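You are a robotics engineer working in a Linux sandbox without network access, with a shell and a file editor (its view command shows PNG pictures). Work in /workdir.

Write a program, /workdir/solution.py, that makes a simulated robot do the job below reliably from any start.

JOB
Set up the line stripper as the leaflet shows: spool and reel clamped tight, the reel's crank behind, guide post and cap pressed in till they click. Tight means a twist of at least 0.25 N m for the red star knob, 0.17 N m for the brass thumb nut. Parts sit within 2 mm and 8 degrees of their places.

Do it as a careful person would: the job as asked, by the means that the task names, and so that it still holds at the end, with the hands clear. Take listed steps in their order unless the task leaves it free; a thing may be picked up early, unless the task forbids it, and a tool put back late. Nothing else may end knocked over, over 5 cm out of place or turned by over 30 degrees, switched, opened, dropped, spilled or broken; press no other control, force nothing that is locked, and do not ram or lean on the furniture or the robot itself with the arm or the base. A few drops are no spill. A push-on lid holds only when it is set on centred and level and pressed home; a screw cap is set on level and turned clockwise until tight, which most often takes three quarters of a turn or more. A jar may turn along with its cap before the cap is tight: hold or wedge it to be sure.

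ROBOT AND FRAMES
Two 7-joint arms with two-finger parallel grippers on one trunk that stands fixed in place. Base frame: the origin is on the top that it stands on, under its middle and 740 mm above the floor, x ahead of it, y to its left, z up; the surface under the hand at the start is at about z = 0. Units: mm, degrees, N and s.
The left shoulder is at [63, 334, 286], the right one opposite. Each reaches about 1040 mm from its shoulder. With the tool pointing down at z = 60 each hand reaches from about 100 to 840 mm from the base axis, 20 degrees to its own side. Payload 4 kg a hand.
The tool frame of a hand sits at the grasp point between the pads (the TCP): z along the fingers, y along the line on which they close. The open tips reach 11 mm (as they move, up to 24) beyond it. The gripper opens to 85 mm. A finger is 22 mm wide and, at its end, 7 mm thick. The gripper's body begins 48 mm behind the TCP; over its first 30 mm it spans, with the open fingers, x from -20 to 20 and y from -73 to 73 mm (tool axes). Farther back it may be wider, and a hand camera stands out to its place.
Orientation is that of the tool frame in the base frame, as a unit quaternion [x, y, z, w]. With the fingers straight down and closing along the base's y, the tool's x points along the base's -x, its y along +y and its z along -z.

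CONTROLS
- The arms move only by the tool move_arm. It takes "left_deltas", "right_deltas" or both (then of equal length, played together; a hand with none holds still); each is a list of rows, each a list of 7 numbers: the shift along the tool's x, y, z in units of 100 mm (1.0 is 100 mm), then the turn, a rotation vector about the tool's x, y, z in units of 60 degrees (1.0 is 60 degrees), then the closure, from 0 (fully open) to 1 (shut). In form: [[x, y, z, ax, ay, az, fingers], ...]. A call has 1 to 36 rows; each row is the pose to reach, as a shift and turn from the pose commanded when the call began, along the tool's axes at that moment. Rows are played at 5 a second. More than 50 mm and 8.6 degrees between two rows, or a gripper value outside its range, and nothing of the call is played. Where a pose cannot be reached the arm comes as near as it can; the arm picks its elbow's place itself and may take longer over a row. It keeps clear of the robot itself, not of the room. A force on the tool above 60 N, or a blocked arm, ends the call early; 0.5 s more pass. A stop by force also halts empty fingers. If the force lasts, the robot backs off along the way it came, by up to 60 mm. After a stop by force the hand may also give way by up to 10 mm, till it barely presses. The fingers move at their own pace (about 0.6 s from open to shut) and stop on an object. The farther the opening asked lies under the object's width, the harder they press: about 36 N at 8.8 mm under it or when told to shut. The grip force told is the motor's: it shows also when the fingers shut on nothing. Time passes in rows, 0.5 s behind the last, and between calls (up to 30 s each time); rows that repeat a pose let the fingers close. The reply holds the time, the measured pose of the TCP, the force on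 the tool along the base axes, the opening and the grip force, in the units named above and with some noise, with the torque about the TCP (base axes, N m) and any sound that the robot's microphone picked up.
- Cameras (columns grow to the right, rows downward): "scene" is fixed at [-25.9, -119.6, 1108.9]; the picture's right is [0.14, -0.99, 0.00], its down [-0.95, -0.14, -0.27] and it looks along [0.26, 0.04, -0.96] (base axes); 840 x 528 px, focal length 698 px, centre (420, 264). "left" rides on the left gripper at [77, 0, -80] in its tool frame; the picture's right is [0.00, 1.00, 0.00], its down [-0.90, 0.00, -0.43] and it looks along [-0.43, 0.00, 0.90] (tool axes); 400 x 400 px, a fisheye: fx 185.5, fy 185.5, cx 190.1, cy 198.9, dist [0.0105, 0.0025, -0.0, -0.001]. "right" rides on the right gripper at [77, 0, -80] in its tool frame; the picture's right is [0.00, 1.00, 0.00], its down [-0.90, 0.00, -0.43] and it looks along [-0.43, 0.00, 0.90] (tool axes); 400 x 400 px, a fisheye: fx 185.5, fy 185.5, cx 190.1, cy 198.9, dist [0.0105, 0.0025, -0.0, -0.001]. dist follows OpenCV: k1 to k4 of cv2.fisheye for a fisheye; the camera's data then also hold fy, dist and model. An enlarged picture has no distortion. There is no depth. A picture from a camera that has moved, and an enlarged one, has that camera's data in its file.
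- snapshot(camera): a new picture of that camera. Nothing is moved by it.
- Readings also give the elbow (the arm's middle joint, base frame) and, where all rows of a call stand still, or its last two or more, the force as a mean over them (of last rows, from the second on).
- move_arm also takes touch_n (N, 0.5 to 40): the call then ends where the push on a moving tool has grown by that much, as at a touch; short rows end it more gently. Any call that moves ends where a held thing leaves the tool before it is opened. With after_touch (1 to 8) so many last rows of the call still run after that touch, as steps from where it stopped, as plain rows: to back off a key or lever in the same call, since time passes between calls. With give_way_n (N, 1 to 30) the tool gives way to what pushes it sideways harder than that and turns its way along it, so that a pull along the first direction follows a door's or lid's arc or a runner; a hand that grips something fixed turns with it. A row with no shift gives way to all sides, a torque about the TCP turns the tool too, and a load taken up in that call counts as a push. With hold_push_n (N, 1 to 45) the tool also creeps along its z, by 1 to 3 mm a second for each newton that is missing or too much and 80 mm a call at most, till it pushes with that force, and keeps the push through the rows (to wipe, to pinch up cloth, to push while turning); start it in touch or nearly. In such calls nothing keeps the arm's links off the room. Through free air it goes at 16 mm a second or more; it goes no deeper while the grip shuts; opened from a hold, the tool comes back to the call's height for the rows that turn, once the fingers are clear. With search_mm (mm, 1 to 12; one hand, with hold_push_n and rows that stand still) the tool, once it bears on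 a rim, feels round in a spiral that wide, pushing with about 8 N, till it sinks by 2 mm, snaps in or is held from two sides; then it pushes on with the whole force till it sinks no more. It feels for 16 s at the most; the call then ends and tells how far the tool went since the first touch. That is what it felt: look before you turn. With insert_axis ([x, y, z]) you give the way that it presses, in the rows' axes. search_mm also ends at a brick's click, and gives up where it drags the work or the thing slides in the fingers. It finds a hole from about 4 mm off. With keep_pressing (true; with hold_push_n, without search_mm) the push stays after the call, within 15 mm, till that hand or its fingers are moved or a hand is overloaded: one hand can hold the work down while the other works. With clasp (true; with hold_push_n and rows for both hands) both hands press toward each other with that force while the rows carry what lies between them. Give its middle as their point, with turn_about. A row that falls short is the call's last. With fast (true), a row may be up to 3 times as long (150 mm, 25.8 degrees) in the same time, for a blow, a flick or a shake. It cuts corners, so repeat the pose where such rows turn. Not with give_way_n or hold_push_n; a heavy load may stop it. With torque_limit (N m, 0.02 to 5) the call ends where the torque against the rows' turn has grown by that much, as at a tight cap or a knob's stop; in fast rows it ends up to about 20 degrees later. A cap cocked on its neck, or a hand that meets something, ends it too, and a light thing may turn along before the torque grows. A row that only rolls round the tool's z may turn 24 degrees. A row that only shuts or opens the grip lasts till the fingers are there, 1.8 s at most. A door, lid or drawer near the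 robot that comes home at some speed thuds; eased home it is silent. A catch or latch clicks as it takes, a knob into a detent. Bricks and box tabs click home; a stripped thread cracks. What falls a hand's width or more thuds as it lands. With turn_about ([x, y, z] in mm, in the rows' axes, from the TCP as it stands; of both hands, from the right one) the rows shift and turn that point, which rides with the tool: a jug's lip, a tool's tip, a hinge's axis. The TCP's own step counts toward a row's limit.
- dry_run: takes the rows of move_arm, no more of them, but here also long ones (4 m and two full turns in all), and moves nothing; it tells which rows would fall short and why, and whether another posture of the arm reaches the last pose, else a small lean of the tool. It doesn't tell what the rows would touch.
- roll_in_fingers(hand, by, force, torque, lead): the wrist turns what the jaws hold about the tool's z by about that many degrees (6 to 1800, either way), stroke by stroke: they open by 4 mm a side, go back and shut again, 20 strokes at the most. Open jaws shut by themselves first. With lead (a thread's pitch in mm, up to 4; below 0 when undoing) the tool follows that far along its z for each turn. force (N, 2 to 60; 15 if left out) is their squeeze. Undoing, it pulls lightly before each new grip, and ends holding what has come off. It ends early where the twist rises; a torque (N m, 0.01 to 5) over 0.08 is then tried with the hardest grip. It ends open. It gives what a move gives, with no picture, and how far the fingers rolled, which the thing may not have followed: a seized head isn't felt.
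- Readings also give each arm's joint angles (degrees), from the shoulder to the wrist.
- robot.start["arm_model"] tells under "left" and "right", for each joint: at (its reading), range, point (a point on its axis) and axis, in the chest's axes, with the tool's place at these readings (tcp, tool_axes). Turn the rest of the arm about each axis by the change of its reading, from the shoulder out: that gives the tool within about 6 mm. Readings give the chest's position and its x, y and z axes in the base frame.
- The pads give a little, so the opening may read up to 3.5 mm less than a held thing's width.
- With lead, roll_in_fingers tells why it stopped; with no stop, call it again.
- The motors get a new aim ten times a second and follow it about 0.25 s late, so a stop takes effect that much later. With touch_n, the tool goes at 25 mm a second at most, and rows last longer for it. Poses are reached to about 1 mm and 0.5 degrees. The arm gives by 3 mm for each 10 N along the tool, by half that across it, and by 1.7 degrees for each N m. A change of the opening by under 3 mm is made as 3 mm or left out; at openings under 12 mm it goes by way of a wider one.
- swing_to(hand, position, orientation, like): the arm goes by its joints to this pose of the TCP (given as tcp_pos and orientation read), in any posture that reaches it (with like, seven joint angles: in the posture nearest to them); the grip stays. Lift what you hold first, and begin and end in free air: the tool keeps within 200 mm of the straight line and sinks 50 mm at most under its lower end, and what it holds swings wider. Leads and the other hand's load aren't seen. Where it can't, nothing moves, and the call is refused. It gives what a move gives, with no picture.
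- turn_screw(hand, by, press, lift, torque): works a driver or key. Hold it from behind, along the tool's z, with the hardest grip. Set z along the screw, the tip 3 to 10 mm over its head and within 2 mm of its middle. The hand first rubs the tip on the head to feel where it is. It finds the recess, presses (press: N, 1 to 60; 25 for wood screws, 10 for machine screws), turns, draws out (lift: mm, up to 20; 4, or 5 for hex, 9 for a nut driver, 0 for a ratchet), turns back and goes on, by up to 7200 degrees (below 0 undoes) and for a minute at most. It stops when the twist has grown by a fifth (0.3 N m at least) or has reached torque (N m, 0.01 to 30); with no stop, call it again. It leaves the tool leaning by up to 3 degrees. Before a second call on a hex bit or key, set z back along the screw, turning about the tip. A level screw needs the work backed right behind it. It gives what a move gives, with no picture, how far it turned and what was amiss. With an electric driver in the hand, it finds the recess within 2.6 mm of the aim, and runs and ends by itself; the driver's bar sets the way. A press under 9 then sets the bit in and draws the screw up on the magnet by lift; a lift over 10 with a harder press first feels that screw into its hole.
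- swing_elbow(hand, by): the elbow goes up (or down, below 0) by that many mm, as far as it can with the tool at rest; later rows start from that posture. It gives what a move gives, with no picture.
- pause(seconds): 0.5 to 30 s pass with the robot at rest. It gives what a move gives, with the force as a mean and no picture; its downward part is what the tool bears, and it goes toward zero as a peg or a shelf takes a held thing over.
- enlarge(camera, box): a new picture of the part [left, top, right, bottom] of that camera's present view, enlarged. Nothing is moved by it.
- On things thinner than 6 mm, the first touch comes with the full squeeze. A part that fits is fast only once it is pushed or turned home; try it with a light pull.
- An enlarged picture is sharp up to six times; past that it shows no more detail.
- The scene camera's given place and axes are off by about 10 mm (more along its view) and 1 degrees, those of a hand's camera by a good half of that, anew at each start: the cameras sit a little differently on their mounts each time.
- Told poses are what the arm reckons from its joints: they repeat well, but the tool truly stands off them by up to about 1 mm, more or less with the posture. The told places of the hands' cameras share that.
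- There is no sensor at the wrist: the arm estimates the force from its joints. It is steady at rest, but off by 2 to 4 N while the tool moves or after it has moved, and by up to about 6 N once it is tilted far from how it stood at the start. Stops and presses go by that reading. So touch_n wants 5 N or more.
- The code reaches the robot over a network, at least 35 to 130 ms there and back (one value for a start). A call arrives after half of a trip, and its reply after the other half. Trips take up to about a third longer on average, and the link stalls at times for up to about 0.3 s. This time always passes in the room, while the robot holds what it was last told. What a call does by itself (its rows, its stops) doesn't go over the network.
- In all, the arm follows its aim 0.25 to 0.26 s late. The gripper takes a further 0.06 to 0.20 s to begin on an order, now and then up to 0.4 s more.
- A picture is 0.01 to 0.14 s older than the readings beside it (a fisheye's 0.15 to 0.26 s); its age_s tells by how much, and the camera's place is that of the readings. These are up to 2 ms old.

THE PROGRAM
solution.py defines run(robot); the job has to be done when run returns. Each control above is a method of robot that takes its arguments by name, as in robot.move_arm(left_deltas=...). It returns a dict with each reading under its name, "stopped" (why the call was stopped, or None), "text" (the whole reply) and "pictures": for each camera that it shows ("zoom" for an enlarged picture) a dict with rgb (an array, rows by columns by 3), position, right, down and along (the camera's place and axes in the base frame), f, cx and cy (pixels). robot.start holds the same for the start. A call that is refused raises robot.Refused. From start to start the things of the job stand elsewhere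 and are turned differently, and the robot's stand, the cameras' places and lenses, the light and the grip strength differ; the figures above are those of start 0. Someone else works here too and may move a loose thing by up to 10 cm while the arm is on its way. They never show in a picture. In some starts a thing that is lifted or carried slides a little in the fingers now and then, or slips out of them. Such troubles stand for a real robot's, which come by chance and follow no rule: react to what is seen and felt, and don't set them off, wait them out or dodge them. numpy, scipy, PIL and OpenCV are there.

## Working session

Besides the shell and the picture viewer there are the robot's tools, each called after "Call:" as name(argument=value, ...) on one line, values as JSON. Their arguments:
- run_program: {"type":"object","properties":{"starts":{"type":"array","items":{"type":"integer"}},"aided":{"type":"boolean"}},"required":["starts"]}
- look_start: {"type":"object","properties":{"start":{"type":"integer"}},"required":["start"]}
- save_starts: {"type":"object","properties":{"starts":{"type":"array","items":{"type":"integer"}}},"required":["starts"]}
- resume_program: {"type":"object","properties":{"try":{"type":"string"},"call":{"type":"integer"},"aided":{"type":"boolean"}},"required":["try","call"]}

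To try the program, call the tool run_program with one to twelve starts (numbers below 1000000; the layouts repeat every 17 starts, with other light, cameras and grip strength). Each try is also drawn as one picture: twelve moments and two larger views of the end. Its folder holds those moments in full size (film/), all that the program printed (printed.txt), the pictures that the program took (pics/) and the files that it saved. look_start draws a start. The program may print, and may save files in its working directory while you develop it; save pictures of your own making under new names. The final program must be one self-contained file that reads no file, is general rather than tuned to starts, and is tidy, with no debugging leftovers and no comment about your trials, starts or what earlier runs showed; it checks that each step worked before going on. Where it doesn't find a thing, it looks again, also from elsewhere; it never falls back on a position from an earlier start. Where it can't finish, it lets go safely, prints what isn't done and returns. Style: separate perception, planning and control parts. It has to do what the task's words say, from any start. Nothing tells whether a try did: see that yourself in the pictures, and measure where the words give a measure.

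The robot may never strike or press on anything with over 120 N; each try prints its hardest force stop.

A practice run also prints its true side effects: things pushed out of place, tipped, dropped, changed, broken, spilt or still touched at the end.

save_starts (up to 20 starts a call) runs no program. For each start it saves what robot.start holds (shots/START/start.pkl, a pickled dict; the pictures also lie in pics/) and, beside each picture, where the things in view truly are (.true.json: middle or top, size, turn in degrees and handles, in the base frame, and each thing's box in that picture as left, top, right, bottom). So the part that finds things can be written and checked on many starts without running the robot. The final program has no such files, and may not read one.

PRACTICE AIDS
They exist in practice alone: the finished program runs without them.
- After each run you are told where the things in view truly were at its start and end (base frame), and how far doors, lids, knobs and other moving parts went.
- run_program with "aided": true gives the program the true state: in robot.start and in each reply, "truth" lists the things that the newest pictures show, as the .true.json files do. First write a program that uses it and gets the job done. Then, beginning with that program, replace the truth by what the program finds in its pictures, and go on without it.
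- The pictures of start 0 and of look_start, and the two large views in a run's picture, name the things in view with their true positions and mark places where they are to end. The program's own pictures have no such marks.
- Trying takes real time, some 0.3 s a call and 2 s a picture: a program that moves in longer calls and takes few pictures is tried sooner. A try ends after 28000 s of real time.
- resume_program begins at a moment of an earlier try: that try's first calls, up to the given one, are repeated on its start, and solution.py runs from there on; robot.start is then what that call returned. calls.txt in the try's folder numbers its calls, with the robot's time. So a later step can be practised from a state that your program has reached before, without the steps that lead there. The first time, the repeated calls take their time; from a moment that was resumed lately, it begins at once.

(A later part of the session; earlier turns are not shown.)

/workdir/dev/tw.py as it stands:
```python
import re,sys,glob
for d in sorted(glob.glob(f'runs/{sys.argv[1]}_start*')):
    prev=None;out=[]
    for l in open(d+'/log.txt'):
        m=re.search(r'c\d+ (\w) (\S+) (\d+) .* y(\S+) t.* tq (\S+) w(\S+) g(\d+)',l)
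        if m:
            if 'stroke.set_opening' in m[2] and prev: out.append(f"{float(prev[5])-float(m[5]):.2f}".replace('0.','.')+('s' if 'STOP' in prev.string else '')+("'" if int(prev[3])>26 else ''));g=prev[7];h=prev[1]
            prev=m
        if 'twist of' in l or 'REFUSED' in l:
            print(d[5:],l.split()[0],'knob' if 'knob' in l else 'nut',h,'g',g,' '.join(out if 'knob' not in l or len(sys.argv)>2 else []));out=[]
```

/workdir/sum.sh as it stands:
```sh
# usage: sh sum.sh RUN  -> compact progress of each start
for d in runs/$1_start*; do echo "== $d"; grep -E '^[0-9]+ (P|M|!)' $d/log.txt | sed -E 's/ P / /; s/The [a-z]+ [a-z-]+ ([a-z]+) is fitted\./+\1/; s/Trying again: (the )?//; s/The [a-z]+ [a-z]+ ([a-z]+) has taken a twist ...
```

Call:
run_program(starts=[56,57,59,61,64,66,67], aided=true)

```text
start 56: the program ran to its end; ended at 2619 s after 1082 calls; force stops 0; side effects: none; picture: runs/026_start56/film.png
truly, at the start (base frame, mm): silver drive plate middle [290.0, 364.0, 15.0], turned -168.0 degrees; cream take-up spool middle [446.0, 398.0, 50.0], turned -99.0 degrees; black clamp disc middle [357.0, 539.0, 15.0], turned -156.0 degrees; brass guide roller middle [182.0, 150.0, 15.0], turned 90.0 degrees; small braid reel middle [398.0, -265.0, 59.0], turned -69.0 degrees; black foot clamp middle [290.0, -277.0, 15.0], turned -69.0 degrees; black foot clamp middle [324.0, -366.0, 15.0], turned -69.0 degrees; red star knob middle [113.0, 459.0, 8.0], turned -110.0 degrees; steel guide post middle [430.0, 184.0, 65.0], turned -87.0 degrees; blue roller cap middle [454.0, -26.0, 8.0], turned -131.0 degrees; brass thumb nut middle [222.0, 33.0, 19.0], turned -87.0 degrees; brass thumb nut middle [310.0, -79.0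, 19.0], turned -156.0 degrees; leaflet middle [590.0, 78.0, 133.0], turned -88.0 degrees; parts board middle [347.0, -306.0, 8.0], turned -69.0 degrees; parts board middle [434.0, 114.0, 15.0], turned -87.0 degrees; parts board middle [386.0, 477.0, 5.0], turned -82.0 degrees
truly, at the end (base frame, mm): silver drive plate middle [285.0, 255.0, 65.0], turned 1.0 degrees; cream take-up spool middle [285.0, 255.0, 110.0], turned -90.0 degrees; black clamp disc middle [285.0, 255.0, 155.0], turned 114.0 degrees; brass guide roller middle [330.0, 150.0, 101.0], turned -92.0 degrees; small braid reel middle [278.0, -5.0, 71.0], turned -90.0 degrees; black foot clamp middle [260.0, 76.0, 33.0], turned 90.0 degrees; black foot clamp middle [260.0, -87.0, 33.0], turned -90.0 degrees; red star knob middle [285.0, 255.0, 168.0], turned -67.0 degrees; steel guide post middle [330.0, 150.0, 71.0], turned -107.0 degrees; blue roller cap middle [330.0, 150.0, 120.0], turned -70.0 degrees; brass thumb nut middle [260.0, 77.0, 45.0], turned -113.0 degrees; brass thumb nut middle [260.0, -87.0, 45.0], turned 166.0 degrees; parts board middle [346.0, -306.0, 8.0], turned -69.0 degrees; parts board middle [386.0, 477.0, 5.0], turned -82.0 degrees; rinse bottle middle [413.0, 790.0, 52.0], turned -90.0 degrees

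start 57: the program ran to its end; ended at 2498 s after 1081 calls; force stops 0; side effects: none; picture: runs/026_start57/film.png
truly, at the start (base frame, mm): silver drive plate middle [65.0, 119.0, 5.0], turned 83.0 degrees; cream take-up spool middle [374.0, 477.0, 50.0], turned -154.0 degrees; black clamp disc middle [312.0, 627.0, 15.0], turned -66.0 degrees; brass guide roller middle [256.0, 146.0, 22.0], turned 11.0 degrees; small braid reel middle [427.0, -220.0, 59.0], turned -83.0 degrees; black foot clamp middle [326.0, -230.0, 15.0], turned 143.0 degrees; black foot clamp middle [346.0, -312.0, 15.0], turned 103.0 degrees; red star knob middle [138.0, 512.0, 8.0], turned 87.0 degrees; steel guide post middle [385.0, 232.0, 65.0], turned -90.0 degrees; blue roller cap middle [388.0, 62.0, 18.0], turned 101.0 degrees; brass thumb nut middle [373.0, -17.0, 7.0], turned -43.0 degrees; brass thumb nut middle [275.0, -93.0, 7.0], turned 104.0 degrees; leaflet middle [538.0, 148.0, 133.0], turned -93.0 degrees; parts board middle [384.0, 162.0, 15.0], turned -90.0 degrees; parts board middle [368.0, -247.0, 8.0], turned -83.0 degrees
truly, at the end (base frame, mm): silver drive plate middle [235.0, 305.0, 65.0], turned 90.0 degrees; cream take-up spool middle [235.0, 305.0, 110.0], turned 179.0 degrees; black clamp disc middle [235.0, 305.0, 155.0], turned -156.0 degrees; brass guide roller middle [280.0, 201.0, 101.0], turned 11.0 degrees; small braid reel middle [228.0, 46.0, 71.0], turned -90.0 degrees; black foot clamp middle [210.0, 127.0, 33.0], turned -90.0 degrees; black foot clamp middle [210.0, -37.0, 33.0], turned 89.0 degrees; red star knob middle [235.0, 305.0, 168.0], turned 52.0 degrees; steel guide post middle [280.0, 200.0, 71.0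], turned -105.0 degrees; blue roller cap middle [280.0, 200.0, 120.0], turned 86.0 degrees; brass thumb nut middle [210.0, -37.0, 45.0], turned -83.0 degrees; brass thumb nut middle [210.0, 127.0, 45.0], turned 89.0 degrees; parts board middle [324.0, 550.0, 5.0], turned -104.0 degrees; parts board middle [368.0, -247.0, 8.0], turned -83.0 degrees; rinse bottle middle [363.0, 840.0, 52.0], turned -90.0 degrees

start 59: the program ran to its end; ended at 4301 s after 2284 calls; force stops 0; side effects: none; picture: runs/026_start59/film.png
truly, at the start (base frame, mm): silver drive plate middle [342.0, -70.0, 17.0], turned -172.0 degrees; cream take-up spool middle [417.0, 223.0, 40.0], turned 81.0 degrees; black clamp disc middle [160.0, 56.0, 5.0], turned -153.0 degrees; brass guide roller middle [507.0, 355.0, 20.0], turned 107.0 degrees; small braid reel middle [362.0, -406.0, 59.0], turned -107.0 degrees; black foot clamp middle [265.0, -341.0, 15.0], turned -88.0 degrees; black foot clamp middle [241.0, -439.0, 15.0], turned -107.0 degrees; red star knob middle [361.0, 483.0, 13.0], turned 50.0 degrees; steel guide post middle [435.0, 70.0, 65.0], turned -90.0 degrees; blue roller cap middle [424.0, -195.0, 8.0], turned 85.0 degrees; brass thumb nut middle [283.0, -477.0, 17.0], turned 11.0 degrees; brass thumb nut middle [220.0, -240.0, 11.0], turned -68.0 degrees; leaflet middle [594.0, 0.0, 133.0], turned -90.0 degrees; parts board middle [435.0, 0.0, 15.0], turned -90.0 degrees; parts board middle [296.0, -406.0, 8.0], turned -107.0 degrees
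truly, at the end (base frame, mm): silver drive plate middle [285.0, 155.0, 65.0], turned -180.0 degrees; cream take-up spool middle [285.0, 155.0, 110.0], turned 87.0 degrees; black clamp disc middle [285.0, 154.0, 155.0], turned -153.0 degrees; brass guide roller middle [507.0, 355.0, 20.0], turned 107.0 degrees; small braid reel middle [362.0, -406.0, 59.0], turned -107.0 degrees; black foot clamp middle [265.0, -341.0, 15.0], turned -88.0 degrees; black foot clamp middle [241.0, -439.0, 15.0], turned -107.0 degrees; red star knob middle [285.0, 155.0, 168.0], turned -68.0 degrees; steel guide post middle [415.0, -5.0, 18.0], turned -101.0 degrees; blue roller cap middle [424.0, -195.0, 8.0], turned 85.0 degrees; brass thumb nut middle [283.0, -477.0, 17.0], turned 11.0 degrees; brass thumb nut middle [220.0, -240.0, 11.0], turned -68.0 degrees; rinse bottle middle [413.0, 690.0, 52.0], turned -90.0 degrees; washer tin middle [341.0, 680.0, 21.0], turned -90.0 degrees; grease tub middle [341.0, 765.0, 24.0], turned -90.0 degrees; parts board middle [296.0, -406.0, 8.0], turned -107.0 degrees

start 61: the program ran to its end; ended at 2493 s after 1088 calls; force stops 0; side effects: none; picture: runs/026_start61/film.png
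truly, at the start (base frame, mm): silver drive plate middle [386.0, 283.0, 12.0], turned 36.0 degrees; cream take-up spool middle [408.0, 403.0, 50.0], turned 9.0 degrees; black clamp disc middle [263.0, 534.0, 15.0], turned -147.0 degrees; brass guide roller middle [578.0, 368.0, 10.0], turned 39.0 degrees; small braid reel middle [459.0, -263.0, 59.0], turned -86.0 degrees; black foot clamp middle [353.0, -241.0, 15.0], turned -86.0 degrees; black foot clamp middle [347.0, -345.0, 15.0], turned -85.0 degrees; red star knob middle [106.0, 506.0, 8.0], turned -163.0 degrees; steel guide post middle [417.0, 172.0, 65.0], turned -86.0 degrees; blue roller cap middle [442.0, -70.0, 8.0], turned -151.0 degrees; brass thumb nut middle [187.0, -214.0, 7.0], turned 89.0 degrees; brass thumb nut middle [407.0, -129.0, 7.0], turned 156.0 degrees; leaflet middle [587.0, 95.0, 133.0], turned -88.0 degrees; parts board middle [422.0, 102.0, 15.0], turned -86.0 degrees; parts board middle [398.0, -287.0, 8.0], turned -86.0 degrees; parts board middle [360.0, 460.0, 5.0], turned -90.0 degrees
truly, at the end (base frame, mm): silver drive plate middle [285.0, 255.0, 65.0], turned 90.0 degrees; cream take-up spool middle [285.0, 255.0, 110.0], turned 1.0 degrees; black clamp disc middle [285.0, 255.0, 155.0], turned -173.0 degrees; brass guide roller middle [330.0, 151.0, 101.0], turned -20.0 degrees; small braid reel middle [278.0, -4.0, 71.0], turned -90.0 degrees; black foot clamp middle [260.0, 77.0, 33.0], turned -90.0 degrees; black foot clamp middle [260.0, -86.0, 33.0], turned -89.0 degrees; red star knob middle [285.0, 255.0, 168.0], turned -71.0 degrees; steel guide post middle [330.0, 150.0, 71.0], turned -105.0 degrees; blue roller cap middle [330.0, 150.0, 120.0], turned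 -105.0 degrees; brass thumb nut middle [260.0, -87.0, 45.0], turned 90.0 degrees; brass thumb nut middle [260.0, 77.0, 45.0], turned -166.0 degrees; parts board middle [398.0, -287.0, 8.0], turned -86.0 degrees; parts board middle [360.0, 460.0, 5.0], turned -90.0 degrees; rinse bottle middle [413.0, 790.0, 52.0], turned -90.0 degrees

start 64: the program ran to its end; ended at 351 s after 226 calls; force stops 0; side effects: strip drive is still touched; picture: runs/026_start64/film.png
truly, at the start (base frame, mm): silver drive plate middle [323.0, 351.0, 5.0], turned -158.0 degrees; cream take-up spool middle [417.0, 152.0, 50.0], turned 12.0 degrees; black clamp disc middle [18.0, 141.0, 5.0], turned -75.0 degrees; brass guide roller middle [203.0, -76.0, 22.0], turned -160.0 degrees; small braid reel middle [269.0, -550.0, 59.0], turned -112.0 degrees; black foot clamp middle [183.0, -485.0, 15.0], turned -112.0 degrees; black foot clamp middle [147.0, -574.0, 15.0], turned -112.0 degrees; red star knob middle [260.0, 252.0, 18.0], turned 125.0 degrees; steel guide post middle [381.0, -80.0, 65.0], turned -88.0 degrees; blue roller cap middle [374.0, -310.0, 8.0], turned -157.0 degrees; brass thumb nut middle [465.0, -408.0, 7.0], turned 140.0 degrees; brass thumb nut middle [359.0, -357.0, 7.0], turned -129.0 degrees; leaflet middle [542.0, -146.0, 133.0], turned -92.0 degrees; parts board middle [204.0, -545.0, 8.0], turned -112.0 degrees; parts board middle [384.0, -149.0, 15.0], turned -88.0 degrees; parts board middle [340.0, 202.0, 5.0], turned -94.0 degrees
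truly, at the end (base frame, mm): silver drive plate middle [286.0, 158.0, 200.0], turned -120.0 degrees; cream take-up spool middle [417.0, 152.0, 50.0], turned 12.0 degrees; black clamp disc middle [18.0, 141.0, 5.0], turned -75.0 degrees; brass guide roller middle [203.0, -76.0, 22.0], turned -160.0 degrees; small braid reel middle [269.0, -550.0, 59.0], turned -112.0 degrees; black foot clamp middle [183.0, -485.0, 15.0], turned -112.0 degrees; black foot clamp middle [147.0, -574.0, 15.0], turned -112.0 degrees; red star knob middle [260.0, 252.0, 18.0], turned 125.0 degrees; steel guide post middle [381.0, -80.0, 65.0], turned -88.0 degrees; blue roller cap middle [374.0, -310.0, 8.0], turned -157.0 degrees; brass thumb nut middle [465.0, -408.0, 7.0], turned 140.0 degrees; brass thumb nut middle [359.0, -357.0, 7.0], turned -129.0 degrees; parts board middle [340.0, 202.0, 5.0], turned -94.0 degrees; rinse bottle middle [363.0, 540.0, 52.0], turned -90.0 degrees; parts board middle [384.0, -149.0, 15.0], turned -88.0 degrees; washer tin middle [291.0, 530.0, 21.0], turned -90.0 degrees

start 66: the program ran to its end; ended at 3454 s after 1904 calls; force stops 0; side effects: none; picture: runs/026_start66/film.png
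truly, at the start (base frame, mm): silver drive plate middle [189.0, -87.0, 13.0], turned -152.0 degrees; cream take-up spool middle [452.0, 364.0, 50.0], turned 110.0 degrees; black clamp disc middle [99.0, 84.0, 5.0], turned -94.0 degrees; brass guide roller middle [405.0, -55.0, 16.0], turned 175.0 degrees; small braid reel middle [369.0, -478.0, 59.0], turned 126.0 degrees; black foot clamp middle [248.0, -468.0, 15.0], turned -83.0 degrees; black foot clamp middle [260.0, -563.0, 15.0], turned -83.0 degrees; red star knob middle [279.0, 358.0, 18.0], turned -82.0 degrees; steel guide post middle [443.0, -13.0, 65.0], turned -87.0 degrees; blue roller cap middle [446.0, -154.0, 18.0], turned -66.0 degrees; brass thumb nut middle [192.0, -232.0, 7.0], turned -155.0 degrees; brass thumb nut middle [302.0, -173.0, 19.0], turned 99.0 degrees; leaflet middle [599.0, -101.0, 133.0], turned -91.0 degrees; parts board middle [446.0, -83.0, 15.0], turned -87.0 degrees; parts board middle [296.0, -510.0, 8.0], turned -83.0 degrees
truly, at the end (base frame, mm): silver drive plate middle [285.0, 55.0, 65.0], turned -90.0 degrees; cream take-up spool middle [285.0, 55.0, 110.0], turned 1.0 degrees; black clamp disc middle [286.0, 55.0, 155.0], turned -49.0 degrees; brass guide roller middle [330.0, -50.0, 101.0], turned -178.0 degrees; small braid reel middle [472.0, -442.0, 56.0], turned 150.0 degrees; black foot clamp middle [260.0, -123.0, 33.0], turned -90.0 degrees; black foot clamp middle [260.0, -287.0, 33.0], turned -90.0 degrees; red star knob middle [285.0, 55.0, 168.0], turned -9.0 degrees; steel guide post middle [330.0, -50.0, 71.0], turned -90.0 degrees; blue roller cap middle [330.0, -50.0, 120.0], turned -37.0 degrees; brass thumb nut middle [260.0, -287.0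, 45.0], turned -53.0 degrees; brass thumb nut middle [260.0, -123.0, 45.0], turned 98.0 degrees; rinse bottle middle [413.0, 590.0, 52.0], turned -90.0 degrees; washer tin middle [341.0, 580.0, 21.0], turned -90.0 degrees; parts board middle [296.0, -510.0, 8.0], turned -83.0 degrees; grease tub middle [341.0, 665.0, 24.0], turned -90.0 degrees

start 67: the program ran to its end; ended at 2259 s after 960 calls; force stops 0; side effects: none; picture: runs/026_start67/film.png
truly, at the start (base frame, mm): silver drive plate middle [231.0, 477.0, 5.0], turned -134.0 degrees; cream take-up spool middle [365.0, 186.0, 47.0], turned -15.0 degrees; black clamp disc middle [196.0, 367.0, 15.0], turned -11.0 degrees; brass guide roller middle [265.0, -32.0, 22.0], turned 96.0 degrees; small braid reel middle [460.0, -419.0, 59.0], turned 121.0 degrees; black foot clamp middle [309.0, -381.0, 15.0], turned 77.0 degrees; black foot clamp middle [315.0, -462.0, 15.0], turned -92.0 degrees; red star knob middle [276.0, 349.0, 18.0], turned -2.0 degrees; steel guide post middle [396.0, 44.0, 65.0], turned -99.0 degrees; blue roller cap middle [370.0, -94.0, 18.0], turned -79.0 degrees; brass thumb nut middle [112.0, -477.0, 7.0], turned 56.0 degrees; brass thumb nut middle [184.0, -295.0, 7.0], turned 82.0 degrees; leaflet middle [544.0, -50.0, 133.0], turned -90.0 degrees; parts board middle [385.0, -25.0, 15.0], turned -99.0 degrees; parts board middle [310.0, 310.0, 5.0], turned -90.0 degrees; parts board middle [359.0, -416.0, 8.0], turned -92.0 degrees
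truly, at the end (base frame, mm): silver drive plate middle [235.0, 105.0, 65.0], turned -86.0 degrees; cream take-up spool middle [235.0, 105.0, 110.0], turned 0.0 degrees; black clamp disc middle [235.0, 105.0, 155.0], turned 4.0 degrees; brass guide roller middle [280.0, 0.0, 101.0], turned 87.0 degrees; small braid reel middle [228.0, -155.0, 71.0], turned -90.0 degrees; black foot clamp middle [210.0, -73.0, 33.0], turned 90.0 degrees; black foot clamp middle [210.0, -237.0, 33.0], turned -90.0 degrees; red star knob middle [235.0, 105.0, 168.0], turned -127.0 degrees; steel guide post middle [280.0, 0.0, 71.0], turned -168.0 degrees; blue roller cap middle [280.0, 0.0, 120.0], turned -65.0 degrees; brass thumb nut middle [210.0, -237.0, 45.0], turned 60.0 degrees; brass thumb nut middle [210.0, -73.0, 45.0], turned 98.0 degrees; rinse bottle middle [363.0, 640.0, 52.0], turned -90.0 degrees; parts board middle [359.0, -416.0, 8.0], turned -92.0 degrees; washer tin middle [291.0, 630.0, 21.0], turned -90.0 degrees; parts board middle [310.0, 310.0, 5.0], turned -90.0 degrees
```

```bash
cd /workdir; cat > s2.sh <<'EOF'
sh sum.sh $1 6000 | sed -E 's/\|[0-9]+ detour [0-9]+s [0-9]+ ?//g; s/\|[0-9]+ wall[^|]*//; s/\. / /g; s/\.\]/]/g' | sed -E 's/(DROP[^|]*)\|[0-9]+ [a-z]+ has slipped out /\1/g; s/\|[0-9]+ \+(plate|spool|disc|post|roller|cap|clamp|clampx2) //g' | cut -c1-1500
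EOF
sh s2.sh 026; python3 dev/tw.py 026 | grep -v knob; grep -h " K " runs/026*/log.txt | sed 's/\. / /g' | cut -c1-100
```

```text
== runs/026_start56
 |199 DROP [289 364 152] |680 tw 0.61 |688 +knob |723 DROP [431 186 57] |1021 cap has slipped out |1384 DROP [381 -272 76] |1484 +reel |1514 askew |1848 tw 0.22 |1901 loosened |2004 tw 0.24 |2026 +nut |2430 tw 0.09 |2585 tw 0.20 |2608 +nut |2619 The stripper is set up 
== runs/026_start57
 |279 DROP [156 243 178] |534 part is caught |702 fingers have missed the knob |705 M knob [138 512 8] [125 609 8] |765 knob was no longer in its place |988 tw 0.56 |996 +knob |1247 DROP [364 -102 75] |1376 +reel |1473 askew |1534 nut has slipped out.x2 |1966 tw 0.21 |1989 +nut |2050 nut has slipped out |2344 tw 0.27 |2392 loosened |2470 tw 0.24 |2490 +nut |2498 The stripper is set up 
== runs/026_start59
 |264 DROP [341 -69 177] |802 tw 0.57 |811 +knob |843 DROP [403 61 59] x2 |1551 no post is to be seen |1863 no post is to be seen x2 |2511 post was no longer in its place |2831 no post is to be seen |3121 there is no way to take the post |3531 post was no longer in its place |3821 no post is to be seen |4098 no post is to be seen |4301 !FAILED swing |4301 !EXC 
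== runs/026_start61
 |304 DROP [408 404 176] |450 DROP [273 519 158] |578 DROP [106 507 85] |870 tw 0.46 |878 +knob |1127 DROP [422 -198 75] |1499 +reel |1585 askew |2008 tw 0.19 |2031 +nut |2311 tw 0.21 |2362 loosened |2457 tw 0.20 |2481 +nut |2493 The stripper is set up 
== runs/026_start64
 |218 DROP [299 164 187] |329 !REFUSED 168 |329 !REFUSED 169 |329 !REFUSED 170 |329 right arm cannot get there: it found no way there; nothing moved |330 !REFUSED 172 |330 !REFUSED 173 |330 !REFUSED 174 |330 right arm cannot get there: it found no way there; nothing moved |332 !REFUSED 176 |332 !REFUSED 177 |332 !REFUSED 178 |332 right arm cannot get there: it found no way there; nothing moved |334 !REFUSED 180 |334 !REFUSED 181 |334 !REFUSED 182 |334 right arm cannot get there: it found no way there; nothing moved |335 !REFUSED 184 |335 !REFUSED 185 |335 !REFUSED 186 |335 right arm cannot get there: it found no way there; nothing moved |337 !REFUSED 188 |337 !REFUSED 189 |337 !REFUSED 190 |337 right arm cannot get there: it found no way there; nothing moved |338 !REFUSED 192 |338 !REFUSED 193 |338 !REFUSED 194 |338 right arm cannot get there: it found no way there; nothing moved |340 !REFUSED 196 |340 !REFUSED 197 |340 !REFUSED 198 |340 right arm cannot get there: it found no way there; nothing moved |341 !REFUSED 200 |341 !REFUSED 201 |341 !REFUSED 202 |341 right arm cannot get there: it found no way there; nothing moved |343 !REFUSED 204 |343 !REFUSED 205 |343 !REFUSED 206 |343 right arm cannot get there: it found no way there; nothing moved |344 !REFUSED 208 |344 !REFUSED 209 |344 !REFUSED 210 |344 right arm cannot get there: it found no way there; nothing moved |346 !REFUSED 212 |346 !REFUSED 213 |346 !REFUSED 214 |346 right arm cannot get there: it found no way there; n
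== runs/026_start66
 |211 DROP [191 -88 104] |414 DROP [452 337 177] |822 tw 0.64 |832 +knob |1152 DROP [383 -469 75] |1472 reel was no longer in its place |1555 no reel is to be seen |1639 no reel is to be seen |1725 no reel is to be seen |1813 no reel is to be seen |1901 no reel is to be seen |1989 no reel is to be seen |2074 no reel is to be seen |2167 no reel is to be seen |2250 no reel is to be seen |2340 no reel is to be seen |2424 no reel is to be seen |2511 no reel is to be seen |2511 !FAILED |2511 +reel |2543 askew |2545 DROP [297 -400 42] |3043 tw 0.21 |3067 +nut |3422 tw 0.26 |3446 +nut |3454 Not fitted: nut 
== runs/026_start67
 |644 tw 0.34 |653 +knob |688 DROP [369 30 58] |914 DROP [265 -32 113] |1149 DROP [437 -306 102] |1268 +reel |1295 askew |1710 tw 0.20 |1762 loosened |1845 tw 0.30 |1867 +nut |2225 tw 0.21 |2247 +nut |2259 The stripper is set up 
026_start56 1848 nut r g 35 -.03 .15 -.09 .01 -.02 -.18 .09 .21 .01 .22 -.14 .12 .24 .22
026_start56 2004 nut l g 35 .31 .24 .25
026_start56 2430 nut l g 36 .02 .03 .02 -.02 .01 -.04 .03 -.01 .03 -.04 .03 .10 .26 .11 .12 .14 .11 .08 .05 .04 .06 .13 .09 .12
026_start56 2585 nut l g 35 .14 .23 .13 .11 .14 .21 .24 .20
026_start57 1966 nut r g 44 .03 .02 -.01 .01 .03 .00 .03 .02 .02 .04 .03 .21 .36 .26
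026_start57 2344 nut l g 44 .03 .01 .02 .00 -.08 -.03 .04 -.02 .05 -.07 .00 .27 .37 .33
026_start57 2470 nut l g 44 .24 .37 .25
026_start61 2008 nut r g 39 -.03 -.01 .02 .00 .04 -.04 .12 -.01 -.07 .04 -.02 .12 .12 -.04 .30 .03 .05 .14 .17 .07 .31 .17 .27 .19
026_start61 2311 nut l g 39 .03 -.05 -.07 -.10 -.04 -.06 -.04 -.02 -.03 -.01 -.01 .18 .23 .31 .21
026_start61 2457 nut l g 39 .24 .25 .13 .20
026_start64 329 nut l g 39 
026_start64 329 nut l g 39 
026_start64 329 nut l g 39 
026_start64 330 nut l g 39 
026_start64 330 nut l g 39 
026_start64 330 nut l g 39 
026_start64 332 nut l g 39 
026_start64 332 nut l g 39 
026_start64 332 nut l g 39 
026_start64 334 nut l g 39 
026_start64 334 nut l g 39 
026_start64 334 nut l g 39 
026_start64 335 nut l g 39 
026_start64 335 nut l g 39 
026_start64 335 nut l g 39 
026_start64 337 nut l g 39 
026_start64 337 nut l g 39 
026_start64 337 nut l g 39 
026_start64 338 nut l g 39 
026_start64 338 nut l g 39 
026_start64 338 nut l g 39 
026_start64 340 nut l g 39 
026_start64 340 nut l g 39 
026_start64 340 nut l g 39 
026_start64 341 nut l g 39 
026_start64 341 nut l g 39 
026_start64 341 nut l g 39 
026_start64 343 nut l g 39 
026_start64 343 nut l g 39 
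026_start64 343 nut l g 39 
026_start64 344 nut l g 39 
026_start64 344 nut l g 39 
026_start64 344 nut l g 39 
026_start64 346 nut l g 39 
026_start64 346 nut l g 39 
026_start64 346 nut l g 39 
026_start64 348 nut l g 39 
026_start64 348 nut l g 39 
026_start64 348 nut l g 39 
026_start64 349 nut l g 39 
026_start64 349 nut l g 39 
026_start64 349 nut l g 39 
026_start64 351 nut l g 39 
026_start64 351 nut l g 39 
026_start64 351 nut l g 39 
026_start66 3043 nut l g 30 -.10 .05 .11 .02 -.03 .00 -.02 -.14 -.10 .01 -.03 .25 .13 .07 -.03 .15 .27 .50 .21
026_start66 3422 nut l g 31 .20 -.10 -.07 -.13 .03 .10 -.03 -.04 -.09 .13 -.10 .29 .16 .27 .06 .11 .05 .11 .26 .29 .16 .28
026_start67 1710 nut l g 35 .03 -.09 .00 .01 .08 -.04 .03 .00 -.01 .08 -.06 .27 .20 .03 .04 .28
026_start67 1845 nut l g 34 .30 .40 .34
026_start67 2225 nut l g 35 .05 .05 -.08 -.02 -.11 -.02 -.12 .04 .01 -.08 .14 .10 .15 .08 .09 .11 .10 .23 .21 .07 .23
1871 K [260.3 77.6 33 ] y82.6 t0.0 truth [260 77 33.] y83.0 t0
2026 K [260.5 77 33 ] y89.6 t0.0 truth [260 76 33.] y90.0 t0
2608 K [261.2 -86.6 33 ] y-90.8 t0.0 truth [260 -87 33.] y-90.0 t0
1989 K [210 126.8 33 ] y89.7 t0.0 truth [210 127 33.] y-90.0 t0
2364 K [210.3 -36.8 33 ] y-83.1 t0.0 truth [210 -36 33.] y97.0 t0
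2490 K [210.2 -36.8 33 ] y-92.0 t0.0 truth [210 -37 33.] y89.0 t0
2031 K [260.5 77.4 33 ] y90.1 t0.0 truth [260 77 33.] y-90.0 t0
2336 K [260.8 -86.6 33 ] y-83.0 t0.0 truth [260 -87 33.] y-83.0 t0
2481 K [260.3 -86.4 33 ] y-89.3 t0.0 truth [260 -86 33.] y-89.0 t0
3067 K [260.9 -123.2 33 ] y-90.1 t0.0 truth [260 -123 33.] y-90.0 t0
3446 K [260.8 -287.4 33 ] y-90.7 t0.0 truth [260 -287 33.] y-90.0 t0
1732 K [210.1 -72.9 33 ] y96.2 t0.0 truth [210 -73 33.] y97.0 t0
1867 K [210.4 -73.4 33 ] y90.4 t0.0 truth [210 -73 33.] y90.0 t0
2247 K [210 -238 33.] y-90.4 t0.0 truth [210 -237 33.] y-90.0 t0
```

```bash
cd /workdir && ls && wc -l src/*.py
```

```text
build.py
cal0.py
cal1.py
core.py
dev
ed.py
lg.sh
lib0.py
m.py
mont.py
ortho.py
pics
plan.sh
py
runs
s2.sh
shots
show.py
solution.py
src
start0
sum.sh
t.py
tmp
   373 src/a_geometry.py
   238 src/b_models.py
   173 src/c_cameras.py
   349 src/d_finding.py
   260 src/e_planning.py
   318 src/f_grasping.py
   307 src/g_control.py
   398 src/h_job.py
  2416 total
```

```bash
cd /workdir && cat src/g_control.py
```

```text
# ======================================================================================
# Control: the arms
# ======================================================================================

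ROWS_PER_CALL = 36
ROW_SHIFT, ROW_TURN = 30.0, 8.0
TOUCH = 7.0
PROOF_TURN = 4.0        # a stop lets the twist go, so it is measured after turning on by this much


def between(start, end, share):
    step = inverse(start) @ end
    return start @ twist(share * step[:3, 3], share * turn_of(step))


def paced(leg, row_shift):
    """The leg cut into rows, starting and ending gently."""
    steps = [inverse(a) @ b for a, b in zip(leg, leg[1:])]
    marks = np.cumsum([0] + [max(length(step[:3, 3]) / row_shift, length(turn_of(step)) / ROW_TURN) for step in steps])
    if marks[-1] < 1e-3:
        return []
    count = int(np.ceil(marks[-1] + 1.1))
    speeds = np.r_[0.5, np.ones(count - 2), 0.4]
    places = np.interp(np.cumsum(speeds) * marks[-1] / speeds.sum(), marks, np.arange(len(leg)))
    indices = np.minimum(places.astype(int), len(leg) - 2)
    return [between(leg[index], leg[index + 1], place - index) for index, place in zip(indices, places)]


class Arm:
    """An arm with its latest readings. Its aim is the pose last asked of it, from which rows are counted."""

    def __init__(self, robot, hand):
        self.robot, self.hand = robot, hand
        self.camera = Camera(robot, hand)
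        self.opening = FULL_OPENING
        self.load = None
        self.clicked = False
        self._read(robot.start)

    def _read(self, reply, aim=None):
        def reading(name):
            return np.array(reply[f"{self.hand}_{name}"], float)

        self.tool = pose(reading("tcp_pos"))
        self.tool[:3, :3] = Rotation.from_quat(reading("orientation")).as_matrix()
        self.force, self.torque = reading("contact_force"), reading("torque")
        self.width, self.elbow = float(reading("width")), reading("elbow")
        self.stopped = reply.get("stopped") or ""
        self.aim = self.tool if self.stopped or aim is None else aim
        self.clicked |= any(sound in str(reply.get("heard")) for sound in ("snap", "click"))
        if self.load and ("left the tool" in self.stopped or self.width < self.load.width - 5):
            raise Dropped(f"the {self.load.part.kind.name} has slipped out")

    @property
    def solids(self):
        return arm_solids(self.hand, self.tool, self.width)

    @property
    def held(self):
        """The pose of the part in the hand."""
        return self.tool @ self.load.in_tool

    def play(self, poses, **options):
        """Goes through the poses, one a row. Tells whether it got to the end."""
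        closure = float(np.clip(1 - self.opening / FULL_OPENING, 0, 1))
        for first in range(0, len(poses), ROWS_PER_CALL):
            batch = poses[first:first + ROWS_PER_CALL]
            steps = [inverse(self.aim) @ tool for tool in batch]
            rows = [[*np.r_[step[:3, 3] / 100, turn_of(step) / 60].round(6).tolist(), closure] for step in steps]
            try:
                reply = self.robot.move_arm(**{f"{self.hand}_deltas": rows}, **options)
            except self.robot.Refused as refusal:
                raise Trouble(f"the {self.hand} arm cannot move so: {refusal}") from refusal
            self._read(reply, None if "hold_push_n" in options else batch[-1])
            if self.stopped:
                return False
        return True

    def rest(self, rows=2, **options):
        return self.play([self.aim] * rows, **options)

    def come_to_rest(self):
        self._read(self.robot.pause(seconds=0.5), self.aim)

    def set_opening(self, opening, rows=1):
        self.opening = min(opening, FULL_OPENING)
        self.rest(rows)

    def follow(self, leg, row_shift=ROW_SHIFT):
        """Goes along the leg through free air."""
        if leg and not self.play(paced([self.aim, *leg], row_shift)):
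            raise Trouble(f"the {self.hand} arm has met something")

    def draw_back(self):
        self.follow([backed(self.aim, HOVER)], 15)

    def feel(self, *stretches, touch=TOUCH):
        """Goes to each pose at its pace, in mm a row, until it touches something. Tells whether it did."""
        rows = [self.aim]
        for goal, row_shift in stretches:
            rows += paced([rows[-1], goal], row_shift)
        return not self.play(rows[1:], touch_n=touch)

    def raise_elbow(self):
        """Rows that roll the hand may let the elbow wander to the side. This brings it back to the top."""
        sunk = elbow_at(self.hand, joints_of(self.hand, self.tool))[2, 3] - self.elbow[2]
        if sunk > 15:
            with contextlib.suppress(self.robot.Refused):
                self._read(self.robot.swing_elbow(hand=self.hand, by=float(sunk)), self.aim)

    def swing(self, goal, splits=2):
        """Goes to a pose by the joints, into the posture with the elbow up."""
        joints, side = joints_of(self.hand, goal), SIDES[self.hand]
        like = np.insert(joints, 2, 0) * (-side, 1, 1, 1, side, 1, side)
        try:
            self._read(self.robot.swing_to(hand=self.hand, position=goal[:3, 3].tolist(), like=like.tolist(),
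                                           orientation=Rotation.from_matrix(goal[:3, :3]).as_quat().tolist()), goal)
        except self.robot.Refused as refusal:
            if not splits:
                raise Trouble(f"the {self.hand} arm cannot get there: {refusal}") from refusal
            for stop in (tool_at(self.hand, (joints_of(self.hand, self.tool) + joints) / 2), goal):
                self.swing(stop, splits - 1)
        if self.stopped:
            raise Trouble(f"the {self.hand} arm has met something")


class Rig:
    """Both arms. One works while the other is parked."""

    def __init__(self, robot, world):
        self.world = world
        self.arms = {hand: Arm(robot, hand) for hand in SIDES}
        self.arm = self.arms["left"]

    @property
    def solids(self):
        return joined(arm.solids for arm in self.arms.values())

    @property
    def clicked(self):
        """Whether a click was heard since a part was last taken up."""
        return any(arm.clicked for arm in self.arms.values())

    def forget_clicks(self):
        for arm in self.arms.values():
            arm.clicked = False

    def spread_out(self):
        """Parks both arms from where they are, high above everything."""
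        for hand, arm in self.arms.items():
            arm.swing(parking(hand, self.world))

    def use(self, hand):
        if hand != self.arm.hand:
            self.park()
            self.arm = self.arms[hand]
        return self.arm

    def park(self):
        self.go(parking(self.arm.hand, self.world))

    def go(self, goal):
        arm = self.arm
        world = self.world.without(arm.load and arm.load.part)
        route = Router(arm.hand, world, arm.width, arm.load, arm.aim, goal).route()
        if not route:
            raise Trouble(f"the {arm.hand} arm has no free way")
        arm.follow(route.up[1:])
        for stop in route.across:
            arm.swing(stop)
        arm.follow(route.down[1:], 15)
        arm.come_to_rest()


# ======================================================================================
# Control: working in contact
# ======================================================================================

def reach_down(arm, tool):
    """Brings the open hand along its fingers to the pose."""
    if arm.feel((backed(tool, 40), 5), (backed(tool, 8), 4), (tool, 2)):
        short = apply(inverse(arm.tool), tool[:3, 3])[2]
        arm.follow([backed(arm.tool, 3)])
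        if short > 2.5:
            raise Trouble("the fingers have landed on something")
    elif length(arm.tool[:3, 3] - tool[:3, 3]) > 2.5:
        raise Trouble("the hand has fallen short")


def grip(arm, transfer):
    tool = transfer.part.frame @ transfer.grasp
    reach_down(arm, tool)
    offset = apply(inverse(arm.tool), tool[:3, 3]) * (1, 0, 1)
    arm.set_opening(0, rows=2)
    if not -4 < arm.width - transfer.width < 2.5:
        raise Trouble(f"the fingers have missed the {transfer.part.kind.name}")
    arm.load = Load(transfer.part, shifted(inverse(transfer.grasp), offset), arm.width, transfer.part.frame)


def squeeze(arm, tool):
    """Shuts the fingers on a part for a moment, and draws back."""
    opening = arm.opening
    reach_down(arm, tool)
    arm.set_opening(0, rows=4)
    arm.set_opening(opening, rows=2)
    arm.draw_back()


def let_go(arm):
    """Opens the hand, notes where the part was left, and draws back."""
    load = arm.load
    load.part.frame, load.part.handled, arm.load = arm.held, True, None
    arm.set_opening(load.width + RELEASE_GAP, rows=2)
    arm.draw_back()


def lift(arm, height):
    """Raises the held part. One that does not come along is left where it is."""
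    if arm.feel((shifted(arm.aim, UP * min(height, 8)), 2.5), (shifted(arm.aim, UP * height), 5), touch=16):
        let_go(arm)
        raise Trouble("the part is caught")


def lower(arm, goal, entry):
    """Lowers the held part toward the goal until it bears on something. Tells how far above it that was."""
    tool = goal @ inverse(arm.load.in_tool)
    above = arm.tool[2, 3] - tool[2, 3]
    stretches = [(entry + 5, 4), (max(entry - 28, 5), 1.5), (5, 4), (-8, 1.2)]
    arm.feel(*((shifted(tool, UP * height), pace) for height, pace in stretches if height < above))
    return arm.tool[2, 3] - tool[2, 3]


def insert(arm, goal, entry):
    """Lowers the held part onto its seat. Where it catches on a rim, it feels round for the way.
    Tells whether it got there."""
    for turn in (4, -8):
        if lower(arm, goal, entry) < 2.5:
            return True
        arm.rest(hold_push_n=8, search_mm=4, insert_axis=(-arm.tool[2, :3]).tolist())
        eased = turned_about(shifted(arm.tool, UP * 2.5), goal[:3, 3], turn * (arm.load.part.shape.period == 90))
        arm.play([eased])
        found = eased @ arm.load.in_tool
        goal = shifted(found, UP * (goal[2, 3] - found[2, 3]))
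    return lower(arm, goal, entry) < 2.5


def press_home(arm, tool):
    """Presses with the shut fingers, harder and harder, until it clicks. Tells whether it did."""
    arm.rest()
    unloaded = arm.force[2]
    if not arm.feel((shifted(tool, UP * 5), 5), (shifted(tool, -UP * 9), 1.2)):
        raise Trouble("there is nothing to press")
    for _ in range(14):
        push = arm.force[2] - unloaded
        if arm.clicked or push > 51:
            break
        arm.play([shifted(arm.aim, -UP * (2.0 if push < 40 else 1.0))] * 3)
    arm.play(paced([arm.aim, shifted(tool, UP * 45)], 8))
    return arm.clicked


def screw_rows(tool, axis, start, end, lead):
    """Poses of the tool turned clockwise about a vertical axis from one angle to another, following the thread."""
    angles = np.linspace(start, end, max(int(np.ceil(abs(end - start) / ROW_TURN)), 2) + 1)
    return [shifted(turned_about(tool, axis, -angle), -UP * lead * angle / 360) for angle in angles]


def stroke(arm, kind, axis, strokes, angle):
    """Grips, turns from this angle to the end of the sweep or until the part resists, and opens again.
    Gives the angle reached and the twist that the part bore there."""
    pushing = shifted(strokes.start, -UP)
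    arm.opening, reached = 0, strokes.sweep
    if not arm.play([arm.aim, *screw_rows(pushing, axis, angle, strokes.sweep, kind.lead)], torque_limit=0.5):
        reached = (yaw_of(strokes.start @ inverse(arm.tool)) + 90) % 360 - 90 + PROOF_TURN
        arm.play(screw_rows(pushing, axis, reached - PROOF_TURN, reached, kind.lead))
    held = arm.torque[2]
    arm.set_opening(strokes.opening)
    return reached, held - arm.torque[2]


def tighten(arm, kind, axis, strokes):
    """Screws a part down stroke by stroke.
    Gives the median twist of the last five strokes, since a single reading is not to be trusted."""
    angle, total, twists = 0.0, 0.0, [0.0] * 5
    reach_down(arm, strokes.start)
    while total < 360 * (kind.stays_up / kind.lead + 5) and np.median(twists[-5:]) < 1.1 * kind.tight:
        reached, borne = stroke(arm, kind, axis, strokes, angle)
        twists.append(borne)
        total += max(reached - angle, 60)
        angle = (reached + 1) % kind.shape.period - 1 if kind.shape.period else 0.0
        if not arm.play(screw_rows(strokes.start, axis, reached, angle, kind.lead)):
            raise Trouble("the hand has met something while turning back")
        arm.raise_elbow()
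    arm.draw_back()
    return np.median(twists[-5:])


def loosen(arm, kind, axis, strokes):
    """Undoes a screwed part by one stroke."""
    rows = screw_rows(strokes.start, axis, 0, strokes.sweep, kind.lead)
    reach_down(arm, strokes.start)
    if arm.play(rows):
        arm.set_opening(0)
        arm.play(rows[::-1])
        arm.set_opening(strokes.opening)
    arm.draw_back()
```

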